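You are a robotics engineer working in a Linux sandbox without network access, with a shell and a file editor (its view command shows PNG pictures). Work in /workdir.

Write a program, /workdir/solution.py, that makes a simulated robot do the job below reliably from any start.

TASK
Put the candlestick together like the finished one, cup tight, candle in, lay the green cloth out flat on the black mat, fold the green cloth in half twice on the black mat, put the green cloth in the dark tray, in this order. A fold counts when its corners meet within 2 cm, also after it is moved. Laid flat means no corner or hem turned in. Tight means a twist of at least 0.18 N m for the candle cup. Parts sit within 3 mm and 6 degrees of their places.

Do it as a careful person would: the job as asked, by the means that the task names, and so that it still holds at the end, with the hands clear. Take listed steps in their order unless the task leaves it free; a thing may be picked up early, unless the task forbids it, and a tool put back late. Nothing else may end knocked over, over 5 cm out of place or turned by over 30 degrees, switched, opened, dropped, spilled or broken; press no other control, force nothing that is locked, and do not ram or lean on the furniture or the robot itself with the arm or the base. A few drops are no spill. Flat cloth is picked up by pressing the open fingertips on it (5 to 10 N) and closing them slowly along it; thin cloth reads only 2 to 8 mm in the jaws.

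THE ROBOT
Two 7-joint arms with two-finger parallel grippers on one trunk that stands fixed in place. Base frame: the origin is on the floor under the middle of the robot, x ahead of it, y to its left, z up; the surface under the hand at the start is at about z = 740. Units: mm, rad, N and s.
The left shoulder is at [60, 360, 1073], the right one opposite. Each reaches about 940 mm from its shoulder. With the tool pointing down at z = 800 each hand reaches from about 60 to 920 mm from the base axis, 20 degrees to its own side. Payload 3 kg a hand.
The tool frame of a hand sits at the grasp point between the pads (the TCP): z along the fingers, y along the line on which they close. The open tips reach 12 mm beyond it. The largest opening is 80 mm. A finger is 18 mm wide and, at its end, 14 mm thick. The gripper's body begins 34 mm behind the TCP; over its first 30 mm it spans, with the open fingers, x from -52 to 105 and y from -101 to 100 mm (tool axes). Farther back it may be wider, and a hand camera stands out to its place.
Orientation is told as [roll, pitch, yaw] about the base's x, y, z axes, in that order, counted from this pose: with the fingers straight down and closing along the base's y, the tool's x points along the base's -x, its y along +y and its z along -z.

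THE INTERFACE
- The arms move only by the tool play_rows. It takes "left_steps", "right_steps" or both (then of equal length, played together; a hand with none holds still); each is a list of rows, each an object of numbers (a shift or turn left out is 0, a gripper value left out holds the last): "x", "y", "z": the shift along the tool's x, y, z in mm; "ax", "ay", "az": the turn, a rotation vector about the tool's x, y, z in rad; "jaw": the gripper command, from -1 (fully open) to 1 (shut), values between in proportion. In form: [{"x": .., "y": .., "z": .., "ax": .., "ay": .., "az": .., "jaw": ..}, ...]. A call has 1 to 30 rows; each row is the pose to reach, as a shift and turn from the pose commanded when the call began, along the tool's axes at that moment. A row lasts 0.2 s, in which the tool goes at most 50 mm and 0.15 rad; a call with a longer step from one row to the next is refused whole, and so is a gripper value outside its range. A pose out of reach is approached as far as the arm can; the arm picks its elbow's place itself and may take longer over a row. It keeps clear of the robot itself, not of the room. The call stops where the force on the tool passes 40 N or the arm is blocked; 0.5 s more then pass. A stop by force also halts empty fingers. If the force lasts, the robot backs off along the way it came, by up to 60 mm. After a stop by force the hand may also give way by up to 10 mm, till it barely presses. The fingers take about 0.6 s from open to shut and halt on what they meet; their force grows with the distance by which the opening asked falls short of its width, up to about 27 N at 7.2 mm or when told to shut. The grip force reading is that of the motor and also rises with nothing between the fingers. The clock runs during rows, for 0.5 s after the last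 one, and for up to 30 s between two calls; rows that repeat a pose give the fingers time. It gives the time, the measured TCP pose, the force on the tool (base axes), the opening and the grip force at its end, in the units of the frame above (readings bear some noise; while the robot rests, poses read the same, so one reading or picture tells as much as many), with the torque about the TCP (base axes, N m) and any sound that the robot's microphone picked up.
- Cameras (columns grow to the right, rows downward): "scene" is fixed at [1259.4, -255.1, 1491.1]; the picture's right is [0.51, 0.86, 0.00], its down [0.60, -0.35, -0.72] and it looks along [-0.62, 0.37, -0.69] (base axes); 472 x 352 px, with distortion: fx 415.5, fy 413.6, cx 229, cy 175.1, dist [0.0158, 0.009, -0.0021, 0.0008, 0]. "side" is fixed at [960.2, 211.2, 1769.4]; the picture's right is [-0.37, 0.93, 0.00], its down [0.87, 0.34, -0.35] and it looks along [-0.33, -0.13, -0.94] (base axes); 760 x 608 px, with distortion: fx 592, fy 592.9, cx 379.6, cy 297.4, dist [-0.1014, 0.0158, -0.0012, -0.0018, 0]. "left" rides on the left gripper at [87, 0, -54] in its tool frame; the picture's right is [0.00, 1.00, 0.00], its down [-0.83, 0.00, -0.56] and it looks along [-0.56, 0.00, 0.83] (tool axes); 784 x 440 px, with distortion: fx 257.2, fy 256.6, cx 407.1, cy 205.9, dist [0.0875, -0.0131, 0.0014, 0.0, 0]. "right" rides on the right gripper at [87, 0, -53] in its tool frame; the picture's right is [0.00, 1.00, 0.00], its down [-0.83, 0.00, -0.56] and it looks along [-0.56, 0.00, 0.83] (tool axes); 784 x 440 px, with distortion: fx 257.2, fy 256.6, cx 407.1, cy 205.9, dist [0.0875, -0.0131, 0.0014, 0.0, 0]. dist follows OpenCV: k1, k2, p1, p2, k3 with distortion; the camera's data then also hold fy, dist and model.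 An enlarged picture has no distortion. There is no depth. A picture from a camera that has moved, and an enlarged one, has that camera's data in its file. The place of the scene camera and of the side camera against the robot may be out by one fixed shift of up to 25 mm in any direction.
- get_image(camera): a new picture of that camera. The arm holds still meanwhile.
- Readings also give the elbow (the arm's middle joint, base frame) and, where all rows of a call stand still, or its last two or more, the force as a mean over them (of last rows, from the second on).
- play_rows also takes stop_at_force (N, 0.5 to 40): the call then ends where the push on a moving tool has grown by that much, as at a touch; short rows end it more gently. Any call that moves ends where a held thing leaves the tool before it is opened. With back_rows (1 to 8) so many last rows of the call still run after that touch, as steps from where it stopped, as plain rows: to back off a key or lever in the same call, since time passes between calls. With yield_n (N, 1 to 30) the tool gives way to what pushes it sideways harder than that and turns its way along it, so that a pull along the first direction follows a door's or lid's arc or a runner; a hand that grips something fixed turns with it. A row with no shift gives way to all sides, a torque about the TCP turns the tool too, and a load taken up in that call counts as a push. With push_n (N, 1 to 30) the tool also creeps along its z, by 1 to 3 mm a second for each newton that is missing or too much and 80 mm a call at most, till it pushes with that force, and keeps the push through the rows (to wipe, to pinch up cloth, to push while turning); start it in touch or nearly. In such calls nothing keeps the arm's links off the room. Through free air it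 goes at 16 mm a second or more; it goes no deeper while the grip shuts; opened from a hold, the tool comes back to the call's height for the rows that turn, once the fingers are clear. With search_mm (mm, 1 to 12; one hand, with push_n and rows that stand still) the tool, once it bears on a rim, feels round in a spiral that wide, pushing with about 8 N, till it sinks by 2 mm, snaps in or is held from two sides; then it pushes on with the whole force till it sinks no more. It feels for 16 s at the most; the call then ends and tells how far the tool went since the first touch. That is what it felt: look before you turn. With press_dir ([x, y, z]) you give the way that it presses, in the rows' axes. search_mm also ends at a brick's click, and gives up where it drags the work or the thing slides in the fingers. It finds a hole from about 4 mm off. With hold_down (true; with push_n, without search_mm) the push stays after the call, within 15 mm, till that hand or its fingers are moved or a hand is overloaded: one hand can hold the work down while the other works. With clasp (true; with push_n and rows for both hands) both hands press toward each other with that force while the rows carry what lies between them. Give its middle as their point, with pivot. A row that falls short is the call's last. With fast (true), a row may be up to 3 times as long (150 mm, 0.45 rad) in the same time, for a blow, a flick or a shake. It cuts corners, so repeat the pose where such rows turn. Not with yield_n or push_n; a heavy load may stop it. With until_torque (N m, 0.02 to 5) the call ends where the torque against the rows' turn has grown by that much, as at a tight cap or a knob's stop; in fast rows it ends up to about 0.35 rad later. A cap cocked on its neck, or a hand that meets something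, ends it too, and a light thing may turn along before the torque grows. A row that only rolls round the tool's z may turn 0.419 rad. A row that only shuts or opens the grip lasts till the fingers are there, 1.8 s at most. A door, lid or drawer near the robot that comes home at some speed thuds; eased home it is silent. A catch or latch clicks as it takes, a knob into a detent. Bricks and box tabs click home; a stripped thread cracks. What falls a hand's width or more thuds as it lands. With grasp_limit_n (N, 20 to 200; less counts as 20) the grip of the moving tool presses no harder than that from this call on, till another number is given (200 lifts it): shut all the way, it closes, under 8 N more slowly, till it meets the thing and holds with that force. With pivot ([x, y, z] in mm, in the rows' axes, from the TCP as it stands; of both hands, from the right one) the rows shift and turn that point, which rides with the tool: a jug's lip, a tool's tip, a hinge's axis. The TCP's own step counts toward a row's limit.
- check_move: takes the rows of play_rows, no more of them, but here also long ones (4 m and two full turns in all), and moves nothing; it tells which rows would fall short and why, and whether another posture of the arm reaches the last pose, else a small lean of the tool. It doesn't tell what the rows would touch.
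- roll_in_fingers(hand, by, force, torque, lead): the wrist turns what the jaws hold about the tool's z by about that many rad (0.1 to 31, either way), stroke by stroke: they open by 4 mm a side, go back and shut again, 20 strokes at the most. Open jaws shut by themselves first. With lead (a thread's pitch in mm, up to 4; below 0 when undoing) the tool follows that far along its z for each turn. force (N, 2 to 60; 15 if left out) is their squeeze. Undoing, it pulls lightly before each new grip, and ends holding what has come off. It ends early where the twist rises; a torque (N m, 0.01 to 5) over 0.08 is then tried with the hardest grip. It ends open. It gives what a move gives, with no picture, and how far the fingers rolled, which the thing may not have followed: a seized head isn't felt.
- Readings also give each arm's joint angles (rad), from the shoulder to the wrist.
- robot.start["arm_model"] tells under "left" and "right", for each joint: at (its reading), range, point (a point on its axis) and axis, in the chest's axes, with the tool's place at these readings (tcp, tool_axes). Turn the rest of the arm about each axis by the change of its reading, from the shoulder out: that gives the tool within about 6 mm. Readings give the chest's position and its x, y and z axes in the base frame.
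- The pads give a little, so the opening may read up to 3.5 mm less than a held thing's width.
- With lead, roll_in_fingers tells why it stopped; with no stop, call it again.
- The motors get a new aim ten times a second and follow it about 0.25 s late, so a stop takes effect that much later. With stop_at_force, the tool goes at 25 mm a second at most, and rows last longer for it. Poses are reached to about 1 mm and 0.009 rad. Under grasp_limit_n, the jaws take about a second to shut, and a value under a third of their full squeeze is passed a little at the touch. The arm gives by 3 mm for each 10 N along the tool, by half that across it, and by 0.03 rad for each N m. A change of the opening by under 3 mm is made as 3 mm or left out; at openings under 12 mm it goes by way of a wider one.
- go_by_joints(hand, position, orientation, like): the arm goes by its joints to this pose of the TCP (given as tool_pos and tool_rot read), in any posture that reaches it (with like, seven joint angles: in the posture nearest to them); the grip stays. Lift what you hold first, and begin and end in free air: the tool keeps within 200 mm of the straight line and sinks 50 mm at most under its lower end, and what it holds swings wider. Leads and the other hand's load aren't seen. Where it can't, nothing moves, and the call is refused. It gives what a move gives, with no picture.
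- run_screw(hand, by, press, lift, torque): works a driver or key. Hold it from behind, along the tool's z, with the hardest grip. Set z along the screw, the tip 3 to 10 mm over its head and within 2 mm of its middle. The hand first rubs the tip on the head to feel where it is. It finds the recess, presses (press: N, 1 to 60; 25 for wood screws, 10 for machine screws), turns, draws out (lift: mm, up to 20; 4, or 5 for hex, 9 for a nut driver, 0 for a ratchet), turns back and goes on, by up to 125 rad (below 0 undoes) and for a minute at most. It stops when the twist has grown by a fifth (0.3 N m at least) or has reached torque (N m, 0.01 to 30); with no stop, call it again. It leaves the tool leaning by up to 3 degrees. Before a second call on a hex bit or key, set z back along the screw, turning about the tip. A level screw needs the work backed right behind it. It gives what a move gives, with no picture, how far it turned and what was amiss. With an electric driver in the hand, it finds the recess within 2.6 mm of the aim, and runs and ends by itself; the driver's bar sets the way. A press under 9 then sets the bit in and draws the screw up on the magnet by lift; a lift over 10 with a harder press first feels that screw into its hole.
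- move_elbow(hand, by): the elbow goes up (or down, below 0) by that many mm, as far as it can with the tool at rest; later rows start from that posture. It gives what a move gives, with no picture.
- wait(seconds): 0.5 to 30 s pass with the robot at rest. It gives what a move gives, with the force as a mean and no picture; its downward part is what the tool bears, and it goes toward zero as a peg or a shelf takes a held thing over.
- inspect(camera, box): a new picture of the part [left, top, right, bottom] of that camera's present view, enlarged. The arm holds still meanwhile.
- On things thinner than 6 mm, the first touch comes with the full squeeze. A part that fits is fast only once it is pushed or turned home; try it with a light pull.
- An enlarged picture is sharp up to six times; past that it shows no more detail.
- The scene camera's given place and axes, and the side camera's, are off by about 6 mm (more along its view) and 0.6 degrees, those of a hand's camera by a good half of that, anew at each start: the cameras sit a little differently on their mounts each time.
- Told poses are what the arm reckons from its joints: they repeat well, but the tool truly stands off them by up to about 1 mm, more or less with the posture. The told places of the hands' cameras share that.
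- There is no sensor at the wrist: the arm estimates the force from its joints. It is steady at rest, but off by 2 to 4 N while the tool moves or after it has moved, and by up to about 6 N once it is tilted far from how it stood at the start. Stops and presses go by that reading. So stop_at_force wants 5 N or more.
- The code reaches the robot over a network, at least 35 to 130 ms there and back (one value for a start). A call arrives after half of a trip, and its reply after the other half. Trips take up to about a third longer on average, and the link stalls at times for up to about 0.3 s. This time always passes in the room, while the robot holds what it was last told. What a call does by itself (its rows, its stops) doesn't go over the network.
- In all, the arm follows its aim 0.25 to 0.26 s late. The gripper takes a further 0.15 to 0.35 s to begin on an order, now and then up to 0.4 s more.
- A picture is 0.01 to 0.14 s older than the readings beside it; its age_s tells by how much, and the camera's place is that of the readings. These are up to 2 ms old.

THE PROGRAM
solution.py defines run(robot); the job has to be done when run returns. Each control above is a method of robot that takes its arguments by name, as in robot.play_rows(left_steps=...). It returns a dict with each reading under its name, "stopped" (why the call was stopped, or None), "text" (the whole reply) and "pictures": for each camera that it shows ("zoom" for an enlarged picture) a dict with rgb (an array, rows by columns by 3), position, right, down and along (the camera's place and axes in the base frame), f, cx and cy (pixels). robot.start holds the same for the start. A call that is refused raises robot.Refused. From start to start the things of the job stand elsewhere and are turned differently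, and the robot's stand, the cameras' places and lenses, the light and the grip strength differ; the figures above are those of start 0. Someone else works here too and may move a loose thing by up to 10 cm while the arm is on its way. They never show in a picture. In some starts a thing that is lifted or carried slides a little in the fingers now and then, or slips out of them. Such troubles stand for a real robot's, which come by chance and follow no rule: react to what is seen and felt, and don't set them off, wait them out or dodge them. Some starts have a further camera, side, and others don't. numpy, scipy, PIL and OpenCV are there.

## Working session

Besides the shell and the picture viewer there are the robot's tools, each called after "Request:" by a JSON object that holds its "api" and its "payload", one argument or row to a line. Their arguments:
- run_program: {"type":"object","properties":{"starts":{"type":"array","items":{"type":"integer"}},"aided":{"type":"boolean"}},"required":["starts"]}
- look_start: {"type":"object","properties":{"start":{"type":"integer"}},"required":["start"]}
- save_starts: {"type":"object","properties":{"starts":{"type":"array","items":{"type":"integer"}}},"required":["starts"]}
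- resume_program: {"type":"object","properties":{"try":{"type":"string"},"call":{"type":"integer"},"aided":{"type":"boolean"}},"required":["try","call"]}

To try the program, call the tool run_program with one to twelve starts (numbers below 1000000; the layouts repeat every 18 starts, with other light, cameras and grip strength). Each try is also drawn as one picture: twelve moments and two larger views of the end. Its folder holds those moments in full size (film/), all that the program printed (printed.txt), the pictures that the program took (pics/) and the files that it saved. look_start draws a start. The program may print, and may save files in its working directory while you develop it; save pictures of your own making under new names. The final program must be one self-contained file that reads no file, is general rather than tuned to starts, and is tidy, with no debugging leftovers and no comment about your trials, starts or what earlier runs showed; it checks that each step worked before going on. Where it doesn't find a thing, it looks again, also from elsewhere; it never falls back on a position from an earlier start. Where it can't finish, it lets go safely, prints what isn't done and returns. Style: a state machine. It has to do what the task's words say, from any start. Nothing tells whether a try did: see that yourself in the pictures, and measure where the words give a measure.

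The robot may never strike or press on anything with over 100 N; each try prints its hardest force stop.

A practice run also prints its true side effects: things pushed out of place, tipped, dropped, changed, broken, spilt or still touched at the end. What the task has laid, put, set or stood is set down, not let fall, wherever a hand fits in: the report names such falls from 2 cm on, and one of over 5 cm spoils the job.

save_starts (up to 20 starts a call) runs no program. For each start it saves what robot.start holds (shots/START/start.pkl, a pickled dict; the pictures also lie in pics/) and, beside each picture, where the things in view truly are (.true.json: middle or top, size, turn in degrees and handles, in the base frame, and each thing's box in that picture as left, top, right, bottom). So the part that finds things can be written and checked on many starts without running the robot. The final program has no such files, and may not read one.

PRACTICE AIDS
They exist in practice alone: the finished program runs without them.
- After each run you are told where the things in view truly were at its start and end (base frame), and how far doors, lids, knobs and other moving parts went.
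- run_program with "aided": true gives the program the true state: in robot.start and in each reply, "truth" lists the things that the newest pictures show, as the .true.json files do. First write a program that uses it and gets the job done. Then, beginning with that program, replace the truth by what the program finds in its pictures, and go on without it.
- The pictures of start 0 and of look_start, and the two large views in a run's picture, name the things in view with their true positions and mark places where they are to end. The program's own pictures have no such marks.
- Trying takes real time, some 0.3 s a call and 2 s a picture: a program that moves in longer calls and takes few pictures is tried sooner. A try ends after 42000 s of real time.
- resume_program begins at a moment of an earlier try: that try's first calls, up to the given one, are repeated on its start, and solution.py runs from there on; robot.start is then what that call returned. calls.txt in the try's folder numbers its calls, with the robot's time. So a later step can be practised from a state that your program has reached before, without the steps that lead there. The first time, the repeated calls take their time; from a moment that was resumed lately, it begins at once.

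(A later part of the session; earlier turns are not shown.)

```bash
cd /workdir; ls runs/022_start24 | head -30; cat tools/mont.py
```

```text
calls.txt
film
film.png
log.txt
pics
printed.txt
snap_001.png
snap_002.png
snap_003.png
snap_004.png
snap_005.png
snap_006.png
snap_007.png
snap_008.png
snap_009.png
snap_010.png
snap_011.png
snap_012.png
snap_013.png
solution.py
top_01.png
top_02.png
top_03.png
top_04.png
top_05.png
top_06.png
top_07.png
top_08.png
top_09.png
top_10.png
import sys,cv2,glob,numpy as np,os
# usage: mont.py out cols width files...
out,cols,w=sys.argv[1],int(sys.argv[2]),int(sys.argv[3])
ims=[]
for f in sys.argv[4:]:
    im=cv2.imread(f)
    if im is None: continue
    if any(k in f for k in('left','right','zoom')) and im.shape[1]==784: im=im[::-1,::-1]
    im=cv2.resize(im,(w,int(w*im.shape[0]/im.shape[1])),interpolation=cv2.INTER_AREA).copy()
    p=f.split('/'); lab=(p[1] if len(p)>2 and p[0]=='runs' else '')+' '+os.path.basename(f)[:-4]
    cv2.putText(im,lab,(3,14),0,0.45,(0,255,255),1); ims.append(im)
rows=[]
for i in range(0,len(ims),cols):
    r=ims[i:i+cols]; H=max(x.shape[0] for x in r)
    r=[np.pad(x,((0,H-x.shape[0]),(0,0),(0,0))) for x in r]+[np.zeros((H,w,3),np.uint8)]*(cols-len(r))
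    rows.append(np.hstack(r))
cv2.imwrite(out,np.vstack(rows))
```

```bash
cd /workdir; python tools/mont.py view/a.png 4 460 runs/022_start24/snap_00{1,2,3,4,5,6,7,8,9}.png runs/022_start24/snap_01{0,1,2}.png
```

```text
(no output)
```

View /workdir/view/a.png

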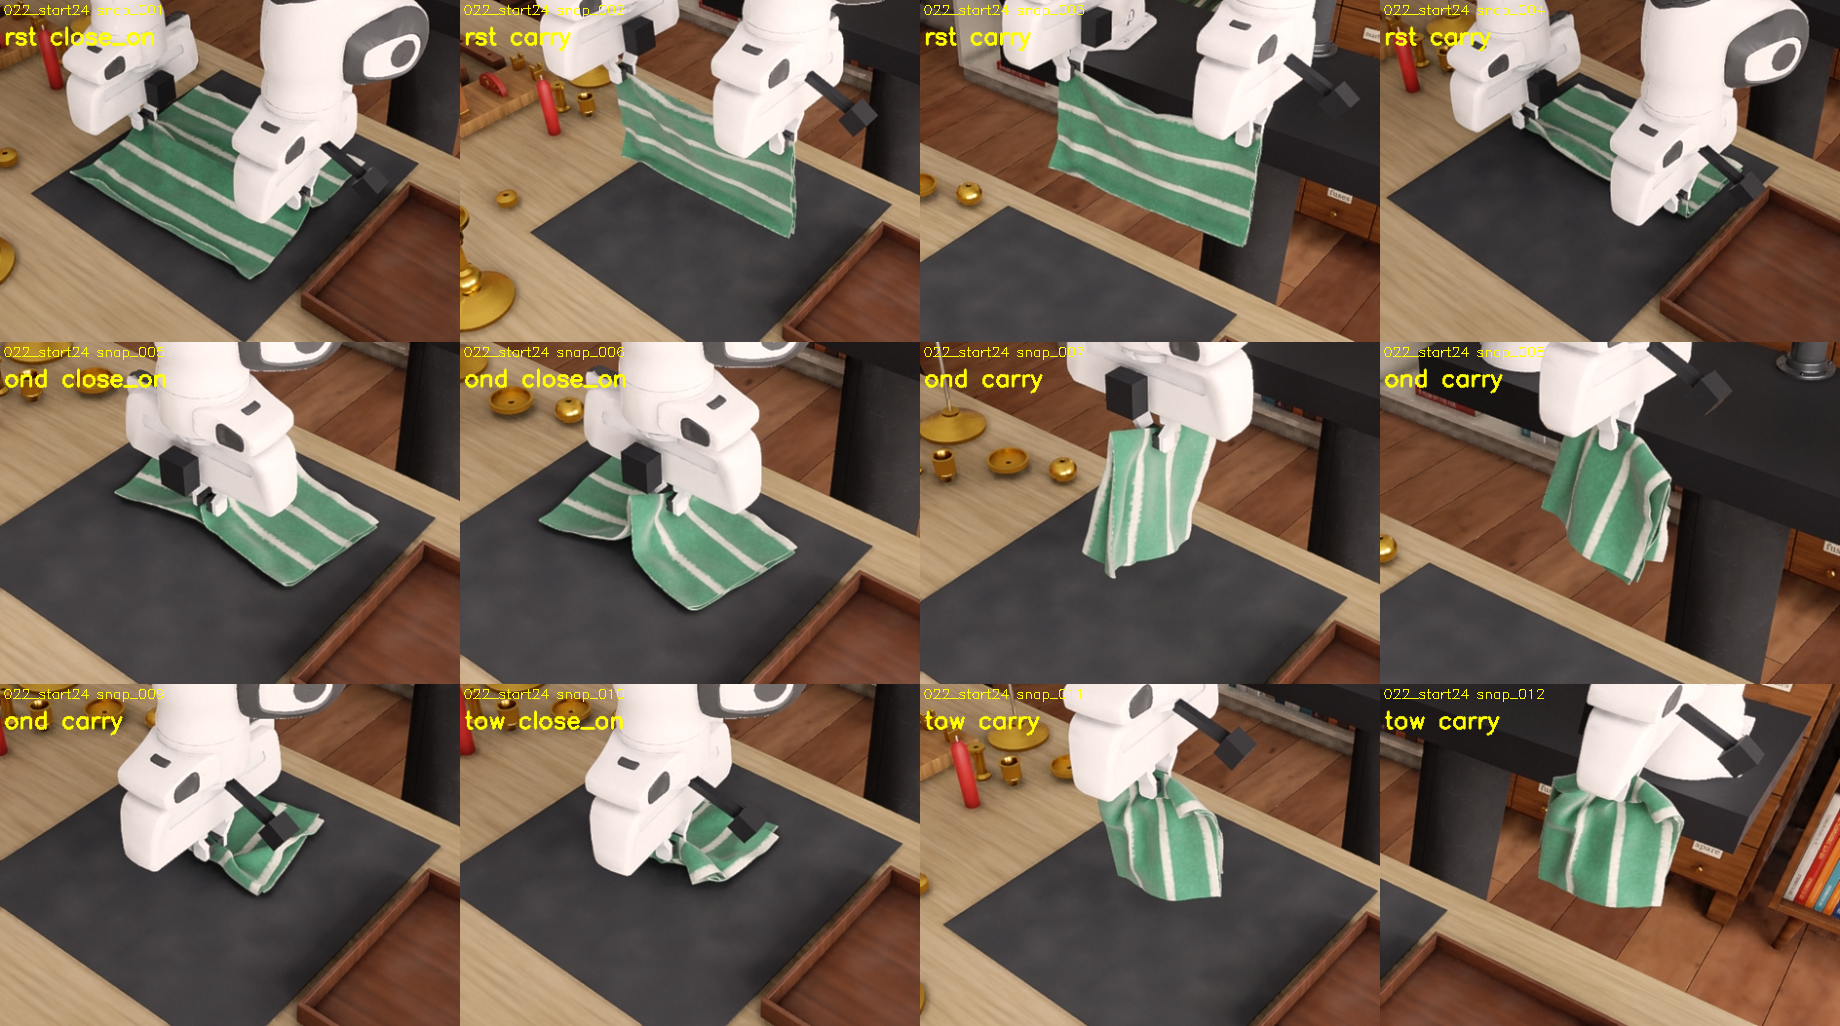

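```bash
cd /workdir
ls runs | sed 's/_start.*//' | uniq -c; ls runs/017*; head -c 5000 runs/017*/log.txt; cat dev/res.py | head -80
```

```text
      1 002
      2 003
      1 004
      6 005
      6 006
     12 007
      1 008
     12 009
      1 010
     12 011
     12 012
     12 013
     12 014
     12 015
     12 016
      1 017
      1 018
      1 019
      1 020
     12 021
     12 022
calls.txt
film
film.png
log.txt
pics
printed.txt
solution.py
top_01.png
STATE 016_start0:100 212.8
  #1 wait {'seconds': 0.5} t=213.9 rt=1065
  #2 get_image {'camera': 'left'} t=213.9 rt=1066
  #3 get_image {'camera': 'right'} t=213.9 rt=1069
> look left 360.0
  #4 play_rows {} t=214.9 rt=1071 |l n1 [626.2, 89.2, 1056.2] [-0.007, 0.398, 3.135] F[-0.2, -0.3, -0.7] T[-0.03, -0.05, -0.08] w80.1 g0.0
  #5 inspect {'camera': 'left', 'box': [180, 0, 638, 257]} t=214.9 rt=1073
 area 0.52 truth [[621.0, -66.0, 744.0], [616.0, -64.0, 743.0], [615.0, 232.0, 752.0], [620.0, 231.0, 748.0]] 0.5
RECT 1 5 [687.4  84.2] [151. 303.] 0.0 0.97 top 756.0
  #6 play_rows {} t=218.2 rt=1081 |l n8 [530.4, 400.9, 1059.7] [0.002, 0.004, 3.135] F[1.3, 0.0, -1.8] T[0.08, 0.18, 0.06] w80.1 g0.1
  #7 check_move {} t=218.2 rt=1082 >> every row is in reach
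  #8 check_move {} t=218.2 rt=1084 >> every row is in reach
  #9 check_move {} t=218.2 rt=1084 >> every row is in reach
  #10 check_move {} t=218.2 rt=1086 >> every row is in reach
  #11 check_move {} t=218.2 rt=1088 >> every row is in reach
  #12 check_move {} t=218.2 rt=1089 >> every row is in reach
  #13 check_move {} t=218.2 rt=1091 >> every row is in reach
  #14 check_move {} t=218.2 rt=1092 >> every row is in reach
  #15 check_move {} t=218.2 rt=1093 >> every row is in reach
  #16 check_move {} t=218.2 rt=1095 >> every row is in reach
  #17 check_move {} t=218.2 rt=1095 >> every row is in reach
  #18 check_move {} t=218.2 rt=1096 >> every row is in reach
  #19 check_move {} t=218.2 rt=1096 >> every row is in reach
  #20 check_move {} t=218.2 rt=1097 >> every row is in reach
  #21 check_move {} t=218.2 rt=1099 >> every row is in reach
  #22 check_move {} t=218.2 rt=1100 >> every row is in reach
  #23 check_move {} t=218.2 rt=1102 >> every row is in reach
  #24 check_move {} t=218.2 rt=1102 >> every row is in reach
  #25 check_move {} t=218.2 rt=1103 >> every row is in reach
  #26 check_move {} t=218.2 rt=1104 >> every row is in reach
  #27 check_move {} t=218.2 rt=1106 >> every row is in reach
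  #28 check_move {} t=218.2 rt=1106 >> every row is in reach
  #29 check_move {} t=218.2 rt=1107 >> every row is in reach
  #30 check_move {} t=218.2 rt=1107 >> every row is in reach
  #31 check_move {} t=218.2 rt=1108 >> every row is in reach
  #32 check_move {} t=218.2 rt=1109 >> every row is in reach
  #33 check_move {} t=218.2 rt=1111 >> every row is in reach
  #34 check_move {} t=218.2 rt=1111 >> every row is in reach
  #35 check_move {} t=218.2 rt=1112 >> every row is in reach
  #36 check_move {} t=218.2 rt=1112 >> every row is in reach
  #37 check_move {} t=218.2 rt=1113 >> every row is in reach
  #38 check_move {} t=218.2 rt=1116 >> left hand would fall short: row 2 (row 2: the arm would meet the other arm; short by 49.0 mm and 0.0 rad; another posture of the arm reaches the last pose) / right hand would fall short: row 2 (row 2: the arm would meet the other arm; short by 49.0 mm and 0.0 rad; another posture of the arm reaches the last pose)
  #39 check_move {} t=218.2 rt=1119 >> left hand would fall short: row 1, 2 (row 1: the arm is stretched; short by 15.0 mm and 0.017 rad; another posture of the arm reaches the last pose) / right hand would fall short: row 2 (row 2: the arm would meet the other arm; short by 20.0 mm and 0.0 rad; another posture of the arm reaches the last pose)
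  #40 check_move {} t=218.2 rt=1121 >> left hand would fall short: row 2, 3 (row 2: the arm is stretched; short by 32.0 mm and 0.035 rad; another posture of the arm reaches the last pose)
  #41 check_move {} t=218.2 rt=1122 >> left hand would fall short: row 2, 3 (row 2: the arm is stretched; short by 50.0 mm and 0.07 rad; another posture of the arm reaches the last pose)
  #42 check_move {} t=218.2 rt=1123 >> left hand would fall short: row 2, 3 (row 2: the arm is stretched; short by 65.0 mm and 0.105 rad; another posture of the arm reaches the last pose)
  #43 check_move {} t=218.2 rt=1127 >> left hand would fall short: row 1, 2 (row 1: the arm is stretched; short by 33.0 mm and 0.052 rad; another posture of the arm reaches the last pose) / right hand would fall short: row 2 (row 2: the arm would meet the other arm; short by 20.0 mm and 0.0 rad; another posture of the arm reaches the last pose)
  #44 check_move {} t=218.2 rt=1130 >> left hand would fall short: row 3 (row 3: the arm would meet the other arm; short by 20.0 mm and 0.0 rad; another posture of the arm reaches the last pose) / right hand would fall short: row 3 (row 3: the arm would meet the other arm; short by 20.0 mm and 0.0 rad; another posture of the arm reaches the last pose)
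  #45 check_move {} t=218.2 rt=1132 >> left hand would fall short: row 1, 2, 3 (row 1: the arm is stretched; short by 68.0 mm and 0.105 rad; another posture of the arm reaches the last pose)
  #46 check_move {} t=218.2 rt=1133 >> every row is in reach
  #47 check_move {} t=218.2 rt=1134 >> left hand would fall short: row 2, 3 (row 2: the arm is stretched; short by 32.0 mm and 0.035 rad; another posture of the arm reaches the last pose)
  def restore(robot):
    t=min(STATES,key=lambda t:abs(t-robot.start['clock'])); spec,c,E=STATES[t]; c=np.array(c); log('STATE',spec,robot.start['clock'])
    spy=Spy(robot); r=spy.wait(seconds=0.5); pics={h:spy.get_image(camera=h)['pictures'][h] for h in HANDS}; spy.start=dict(r,pictures=pics)
    b=Bench(spy); watch_cloth(spy); w=ClothWork(b); b.mat=Rectangle(c,np.array([360.,360]),0.); b.arms.camera_error={h:np.array(e) for h,e in E.items()}
    b.tray=Rectangle(c+[-5,310],np.array([225.,225]),0); o=b.tray.outside(b.grid.xy); b.note_heights(np.where((o<0)&(o>-8),25.0,0.0)); b.top=b.grid.xy[...,0]>545
    return spec,spy,b,w
def corners(spy): return np.array(spy.truth['green cloth']['own_corners'])
def report(spy,label):
    c=corners(spy); D=lambda n:max(norm((a-b)[:n]) for a,b in itertools.combinations(c,2))
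    print(label,f'D2 {D(2):.0f} D3 {D(3):.0f}',str((c-[0,0,742]).astype(int).tolist()).replace(' ',''))
_n=[0]
def snap(b,hand,point,size,name=''):
    v=b.arms.zoom(hand,np.array(point,float)+size/2*box_corners((-1,1),(-1,1),(-1,1))); _n[0]+=1
    im=np.ascontiguousarray(v.rgb[:,:,::-1]); 
    if v.axes[2,1]>0: im=np.ascontiguousarray(im[::-1,::-1])
    cv2.putText(im,name,(4,22),0,0.8,(0,255,255),2); cv2.imwrite(f'snap_{_n[0]:02d}.png',im)
def side_pose(cam,target,hand='right'):
    """tool pose with the camera at cam, looking about level at target (camera on the side away from the target, fingers leaning toward it)"""
    d=np.array(target,float)-cam; a=angle_of(d); pitch=math.atan2(-d[2],norm(d[:2])); lean=max(0.,math.pi/2-pitch-0.594-0.25)
    lo=heading(hand,cam)+YAW_RANGE[hand][0]; p=Pose(np.zeros(3),lo+(a-lo)%(2*math.pi),lean*way(a)); return p.to(np.array(cam,float)-p.place([87.,0,-54]))
def peek(spy,b,label,point,size=260.,cams=('scene',)):
    for cam in cams:
        if cam not in spy.r.start.get('pictures',{}) and cam not in _cams: 
            try: _cams[cam]=spy.get_image(camera=cam)['pictures'][cam]
            except spy.Refused: continue
        lens=View(_cams.get(cam) or spy.r.start['pictures'][cam],cam); px=lens.project(np.array(point,float)+size/2*box_corners((-1,1),(-1,1),(-.7,.7)))
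        lo,hi=px.min(0),px.max(0); sz=lens.size*np.clip(np.max((hi-lo)/lens.size),1/6,.95); c=np.clip((lo+hi-sz)/2,0,lens.size-sz)
        im=np.ascontiguousarray(spy.inspect(camera=cam,box=[int(v) for v in np.r_[c,c+sz]])['pictures']['zoom']['rgb'][:,:,::-1])
        _n[0]+=1; cv2.putText(im,label,(4,22),0,0.8,(0,255,255),2); cv2.imwrite(f'snap_{_n[0]:02d}.png',im)
    report(spy,label+f" w{b.arms.width('left'):.1f},{b.arms.width('right'):.1f}")
_cams={}
def pair(b,centre,z,angle,span,leans):
    """hands span apart; angle = direction from the right hand to the left; cameras outward, leaning apart"""
    d=way(angle)
    return {'left':Pose(at(centre+d*span/2,z),angle-math.pi,-leans[0]*d),'right':Pose(at(centre-d*span/2,z),angle,leans[1]*d)}
def squeeze(b,h,pose,opening,press,lift=12.,**opt):
    a=b.arms; a.move(h,pose.moved(UP*6),step=10.); sh=[0]*4+[.25,.5,1]
    a.play({h:[a.aim[h]]*7},{h:[(1-x)*opening for x in sh]},push_n=press,grasp_limit_n=200.,**opt); a.jaws(0.,h); a.move(h,pose.moved(UP*lift),step=6.)
def peeking(spy,b,w,names=('carry','close_on')):
    for n in names:
        def g(*a,f=getattr(w,n),n=n,**k):
            r=f(*a,**k); peek(spy,b,n,b.arms.aim['left'].point-[0,40,20],260.); return r
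        setattr(w,n,g)
```

```bash
cd /workdir; cat src/00_head.py src/20_arms.py; sed -n 1,140p src/10_geometry.py
```

```text
"""Put a candlestick together, then spread, fold and put away a cloth.

Lengths are in mm, angles in rad, all in the robot's base frame.  The file holds, in this order: poses and
cameras, the arms, seeing the table, keeping clear of things, the candlestick, the cloth, and the state machine.
"""
import collections
import contextlib
import dataclasses
import enum
import functools
import itertools
import math
from dataclasses import dataclass

import cv2
import numpy as np
from scipy import ndimage
from scipy.optimize import least_squares, linear_sum_assignment
from scipy.spatial import ConvexHull, KDTree
from scipy.spatial.transform import Rotation
from scipy.stats import siegelslopes

HANDS = ("left", "right")
SHOULDER = {"left": np.array([60.0, 360.0, 1073.0]), "right": np.array([60.0, -360.0, 1073.0])}
YAW_RANGE = {"left": (-3.35, 1.80), "right": (-1.80, 3.35)}  # about the way from the shoulder to the hand
ARM_SPAN = 719.0  # shoulder to wrist, stretched out
UPPER_ARM, FOREARM = 327.0, 393.0
WRIST_BACK, WRIST_ASIDE = 207.0, 88.0  # the wrist joint, from the TCP
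TIP = 12.0  # the fingertips reach this far beyond the TCP
TABLE_GUESS = 740.0
MAT_THICKNESS = 2.0
TRAY_RIM, TRAY_FLOOR = 25.0, 5.0
CLOTH_SIDE, STRIPE_PITCH, STRIPE_WIDTH = 292.0, 48.7, 9.5
UP = np.array([0.0, 0.0, 1.0])
SQUARE = np.array([[-1.0, -1.0, 0.0], [1.0, -1.0, 0.0], [1.0, 1.0, 0.0], [-1.0, 1.0, 0.0]])
FINGERS_DOWN = np.diag([-1.0, 1.0, -1.0])


class Setback(Exception):
    """A step did not work; the state machine looks again and tries anew."""


# ---------------------------------------------------------------------------------------------------------------
# The arms
# ---------------------------------------------------------------------------------------------------------------

class Arms:
    """Moves the hands through poses given in the base frame, and takes pictures."""

    ROWS_PER_CALL = 30
    TURN_PER_ROW = 0.135
    ROLL_PER_ROW = 0.38

    def __init__(self, robot):
        self.robot = robot
        self.reading = robot.start
        self.fell_short = False
        self.camera_error = {hand: np.zeros(6) for hand in HANDS}
        self.aim = {hand: self.pose(hand) for hand in HANDS}
        self.unsure = dict.fromkeys(HANDS, False)

    def pose(self, hand):
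        """The measured pose; the last joint tells how far the wrist is wound up."""
        point = self.reading[hand + "_tool_pos"]
        axes = Rotation.from_euler("xyz", self.reading[hand + "_tool_rot"]).as_matrix() @ FINGERS_DOWN
        wound = self.reading[hand + "_joint angles"][6]
        return Pose.from_axes(point, axes, heading(hand, point) + (wound if hand == "left" else -wound))

    def width(self, hand):
        return self.reading[hand + "_width"]

    def force(self, hand):
        return np.array(self.reading[hand + "_ft_force"], float)

    def twist(self, hand):
        return self.reading[hand + "_torque"][2]

    def row(self, hand, pose, width):
        start = self.aim[hand]
        shift = start.axes.T @ (pose.point - start.point)
        turn = Rotation.from_matrix(start.axes.T @ pose.axes).as_rotvec()
        if norm(pose.lean - start.lean) < 1e-9:
            turn = np.array([0.0, 0.0, start.yaw - pose.yaw])
        elif abs(pose.yaw - start.yaw) > math.pi:
            turn *= 1 - 2 * math.pi / norm(turn)
        row = dict(zip(("x", "y", "z", "ax", "ay", "az"), map(float, np.r_[shift, turn])))
        if width is not None:
            row["jaw"] = float(np.clip(1 - width / 40, -1, 1))
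        return row

    def play(self, poses, widths=None, **options):
        """One call: for each hand a list of poses, one to a row, and maybe one of openings.  Tells why it stopped."""
        steps = {hand + "_steps": [self.row(hand, pose, widths[hand][i] if widths else None)
                                   for i, pose in enumerate(rows)] for hand, rows in poses.items()}
        before = dict(self.aim)
        self.reading = self.robot.play_rows(**steps, **options)
        stopped = self.reading["stopped"]
        self.fell_short = "out of reach" in self.reading["text"]
        for hand, rows in poses.items():
            self.track_aim(hand, [before[hand]] + rows, stopped, "push_n" in options)
        return stopped

    def track_aim(self, hand, rows, stopped, pushed):
        """Rows count from the commanded pose, which is not told: follow it from the rows and the readings.

        A push leaves it deeper than the hand is; by how much shows after the next move through free air."""
        measured = self.pose(hand)
        free = norm(self.force(hand)) < 7.0
        if stopped or pushed or self.fell_short:
            self.aim[hand], self.unsure[hand] = measured, pushed and not stopped
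        elif self.unsure[hand] and free and norm(rows[-1].point - rows[0].point) > 10.0:
            self.aim[hand], self.unsure[hand] = measured, False
        else:
            astray = norm(measured.point - rows[-1].point) > 4.0 or rows[-1].angle_to(measured) > 0.05
            self.aim[hand] = rows[-1].blend(measured, free * (0.6 if astray else 0.25))

    def follow(self, paths, step=40.0, width=None, rest=0, **options):
        """Go through waypoints, both hands in step.  Tells why it stopped, or None."""
        rows = {hand: [] for hand in paths}
        here = {hand: self.aim[hand] for hand in paths}
        for leg in zip(*paths.values()):
            goals = dict(zip(paths, leg))
            count = max(self.rows_needed(here[hand], goals[hand], step) for hand in paths)
            for hand in paths:
                rows[hand] += [here[hand].blend(goals[hand], (i + 1) / count) for i in range(count)]
            here = goals
        rows = {hand: poses + poses[-1:] * rest for hand, poses in rows.items()}
        total = len(next(iter(rows.values())))
        first = 0
        while first < total:
            last = self.end_of_call(rows, first, total)
            part = {hand: poses[first:last] for hand, poses in rows.items()}
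            widths = None if width is None else {hand: [width] * (last - first) for hand in paths}
            if any(self.rows_needed(self.aim[hand], part[hand][0], 46.0, 0.148) > 1 for hand in paths):
                stopped = self.follow({hand: part[hand][:1] for hand in paths}, min(step, 30.0), width, **options)
                last = first + 1
            else:
                stopped = self.play(part, widths, **options)
            if stopped:
                return stopped
            first = last
        return None

    def rows_needed(self, start, goal, step, turn=TURN_PER_ROW):
        only_rolls = norm(goal.point - start.point) < 1e-6 and norm(goal.lean - start.lean) < 1e-9
        turns = start.angle_to(goal) / (self.ROLL_PER_ROW + 1e-6 if only_rolls else turn)
        return max(1, math.ceil(max(norm(goal.point - start.point) / step, turns) - 1e-6))

    def end_of_call(self, rows, first, total):
        """A call takes 30 rows and well under half a turn."""
        last = first + 1
        while last < min(total, first + self.ROWS_PER_CALL) and all(
                self.aim[hand].angle_to(poses[last]) < 2.9 for hand, poses in rows.items()):
            last += 1
        return last

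    def can_follow(self, paths):
        """Whether the robot reckons that it can go through these waypoints."""
        rows = {hand: [] for hand in paths}
        here = {hand: self.aim[hand] for hand in paths}
        for leg in zip(*paths.values()):
            goals = dict(zip(paths, leg))
            count = max(self.rows_needed(here[hand], goals[hand], 600.0, 1.2) for hand in paths)
            for hand in paths:
                rows[hand] += [self.row(hand, here[hand].blend(goals[hand], (i + 1) / count), None)
                               for i in range(count)]
            here = goals
        try:
            reply = self.robot.check_move(**{hand + "_steps": steps for hand, steps in rows.items()})
        except self.robot.Refused:
            return False
        return "would fall short" not in reply["text"]

    def move(self, hand, *poses, **options):
        return self.follow({hand: poses}, **options)

    def roll(self, hand, angle, per_row=ROLL_PER_ROW, **options):
        """Turn a hand about its own axis, in one call."""
        count = max(1, math.ceil(abs(angle) / per_row))
        return self.play({hand: [self.aim[hand].turned(angle * (k + 1) / count) for k in range(count)]}, **options)

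    def centre(self, hand, offset, xy):
        """Bring a point that rides with the tool over a place, going by the readings."""
        for _ in range(3):
            miss = xy - self.pose(hand).place(offset)[:2]
            if norm(miss) > 0.45:
                self.move(hand, self.aim[hand].moved(at(0.85 * miss, 0.0)))

    def jaws(self, width, *hands, **options):
        """Open or shut the jaws; a call that ends early, as when soft things give, is repeated."""
        for _ in range(4):
            if not self.play({hand: [self.aim[hand]] for hand in hands}, {hand: [width] for hand in hands}, **options):
                return

    def wait(self, seconds):
        self.reading = self.robot.wait(seconds=seconds)

    def view(self, picture, camera):
        view = View(picture, camera).correct(self.camera_error[camera])
        for hand in HANDS:
            solids = hand_skin(4 * round(self.width(hand) / 4))
            for points in solids[:3] if hand == camera else solids:
                view.paint(view.hidden, self.pose(hand).place(points))
        margin = 2 * int(view.focal[0] / 60) + 1
        view.hidden = cv2.dilate(view.hidden, np.ones((margin, margin), np.uint8))
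        return view

    def look(self, camera):
        return self.view(self.robot.get_image(camera=camera)["pictures"][camera], camera)

    def lens(self, hand):
        """The hand's camera as it stands now, without a new picture."""
        start = self.robot.start
        view = View(start["pictures"][hand], hand)
        axes = Rotation.from_euler("xyz", start[hand + "_tool_rot"]).as_matrix() @ FINGERS_DOWN
        pose = self.pose(hand)
        view.told_position = pose.place(axes.T @ (view.told_position - start[hand + "_tool_pos"]))
        view.told_axes = pose.axes @ axes.T @ view.told_axes
        return view.correct(self.camera_error[hand])

    def zoom(self, hand, points):
        """An enlarged picture from the hand's camera that takes in these points."""
        lens = self.lens(hand)
        pixels = np.clip(lens.project(points).reshape(-1, 2), 0, lens.size)
        low, high = pixels.min(0), pixels.max(0)
        size = lens.size * np.clip(np.max((high - low) / lens.size), 1 / 6, 0.95)
        corner = np.clip((low + high - size) / 2, 0, lens.size - size)
        box = [int(v) for v in np.r_[corner, corner + size]]
        return self.view(self.robot.inspect(camera=hand, box=box)["pictures"]["zoom"], hand)


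# ---------------------------------------------------------------------------------------------------------------
# Poses and cameras
# ---------------------------------------------------------------------------------------------------------------

def norm(v):
    return float(np.linalg.norm(v))


def unit(v):
    return np.asarray(v, float) / max(norm(v), 1e-9)


def way(angle):
    return np.array([math.cos(angle), math.sin(angle)])


def angle_of(v):
    return math.atan2(v[1], v[0])


def wrap(angle, period=2 * math.pi):
    return (angle + period / 2) % period - period / 2


def left_of(v):
    return np.array([-v[1], v[0]])


def at(xy, z):
    """Points of the plane, put at a height."""
    xy = np.asarray(xy, float)[..., :2]
    return np.concatenate([xy, np.broadcast_to(np.asarray(z, float)[..., None], xy.shape[:-1] + (1,))], -1)


def lean_turn(lean):
    return Rotation.from_rotvec([lean[1], -lean[0], 0.0]).as_matrix()


class Pose:
    """A tool pose: the TCP, the yaw (not wrapped) and the lean, a level vector toward which the fingers point."""

    def __init__(self, point, yaw=0.0, lean=(0.0, 0.0)):
        self.point = np.array(point, float)
        self.yaw = float(yaw)
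        self.lean = np.array(lean, float)
        self.axes = lean_turn(self.lean) @ Rotation.from_euler("z", self.yaw).as_matrix() @ FINGERS_DOWN

    @classmethod
    def from_axes(cls, point, axes, yaw_near):
        lean = unit(axes[:2, 2]) * math.atan2(norm(axes[:2, 2]), -axes[2, 2])
        upright = lean_turn(lean).T @ axes @ FINGERS_DOWN
        return cls(point, yaw_near + wrap(angle_of(upright[:2, 0]) - yaw_near), lean)

    def to(self, point):
        return Pose(point, self.yaw, self.lean)

    def moved(self, shift):
        return self.to(self.point + shift)

    def at_height(self, z):
        return self.to(at(self.point, z))

    def turned(self, angle):
        return Pose(self.point, self.yaw + angle, self.lean)

    def swung(self, angle):
        """Turned about the vertical, lean and all."""
        return Pose(self.point, self.yaw + angle, norm(self.lean) * way(angle_of(self.lean) + angle))

    def blend(self, other, share):
        pairs = ((self.point, other.point), (self.yaw, other.yaw), (self.lean, other.lean))
        return Pose(*(a + share * (b - a) for a, b in pairs))

    def angle_to(self, other):
        return abs(other.yaw - self.yaw) + norm(other.lean - self.lean)

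    def place(self, points):
        """Tool coordinates to base coordinates."""
        return self.point + np.asarray(points) @ self.axes.T


def heading(hand, point):
    return angle_of(np.asarray(point)[:2] - SHOULDER[hand][:2])


def wrist_of(hand, pose):
    along = pose.axes[:, 2]
    back = pose.point - WRIST_BACK * along
    home = SHOULDER[hand] - back
    return back + WRIST_ASIDE * unit(home - (home @ along) * along)


def reach_left(hand, pose):
    """How much farther the arm could stretch in this pose."""
    return ARM_SPAN - norm(wrist_of(hand, pose) - SHOULDER[hand])


def yaw_allowed(hand, pose):
    low, high = YAW_RANGE[hand]
    return low <= pose.yaw - heading(hand, pose.point) <= high


def drawn_in(hand, pose, spare=4.0):
    """The pose, moved level toward the shoulder as far as the reach demands."""
    inward = at(-3.0 * way(heading(hand, pose.point)), 0.0)
    nearer = (pose.moved(count * inward) for count in range(100))
    return next((pose for pose in nearer if reach_left(hand, pose) >= spare), pose)


def within_reach(hand, point, yaw, spare=8.0, most=0.7):
    """The pose at this point that leans outward no more than the reach demands, or None."""
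    for tilt in np.arange(0.0, most + 1e-6, 0.025):
        pose = Pose(point, yaw, tilt * way(heading(hand, point)))
        if reach_left(hand, pose) >= spare:
            return pose
    return None


class View:
    """A picture with the camera that took it."""

    def __init__(self, picture, camera):
        self.camera = camera
        self.rgb = np.ascontiguousarray(picture["rgb"], np.uint8)
        self.told_position = np.array(picture["position"], float)
        told = np.array([picture["right"], picture["down"], picture["along"]], float).T
        self.told_axes = Rotation.from_matrix(told).as_matrix()
        self.focal = np.array([picture["f"], picture.get("fy", picture["f"])], float)
        self.middle = np.array([picture["cx"], picture["cy"]], float)
        self.dist = np.array(picture.get("dist", np.zeros(5)), float)
        self.size = np.array(self.rgb.shape[1::-1])
        self.hidden = np.zeros(self.rgb.shape[:2], np.uint8)
        self.correct(np.zeros(6))

    def hsv(self):
        """Hue (degrees, red in the middle of -60 to 300), saturation and value of each pixel."""
        smooth = cv2.GaussianBlur(self.rgb.astype(np.float32) / 255, (0, 0), 0.8)
        hue, saturation, value = cv2.split(cv2.cvtColor(smooth, cv2.COLOR_RGB2HSV))
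        return (hue + 60) % 360 - 60, saturation, value
```

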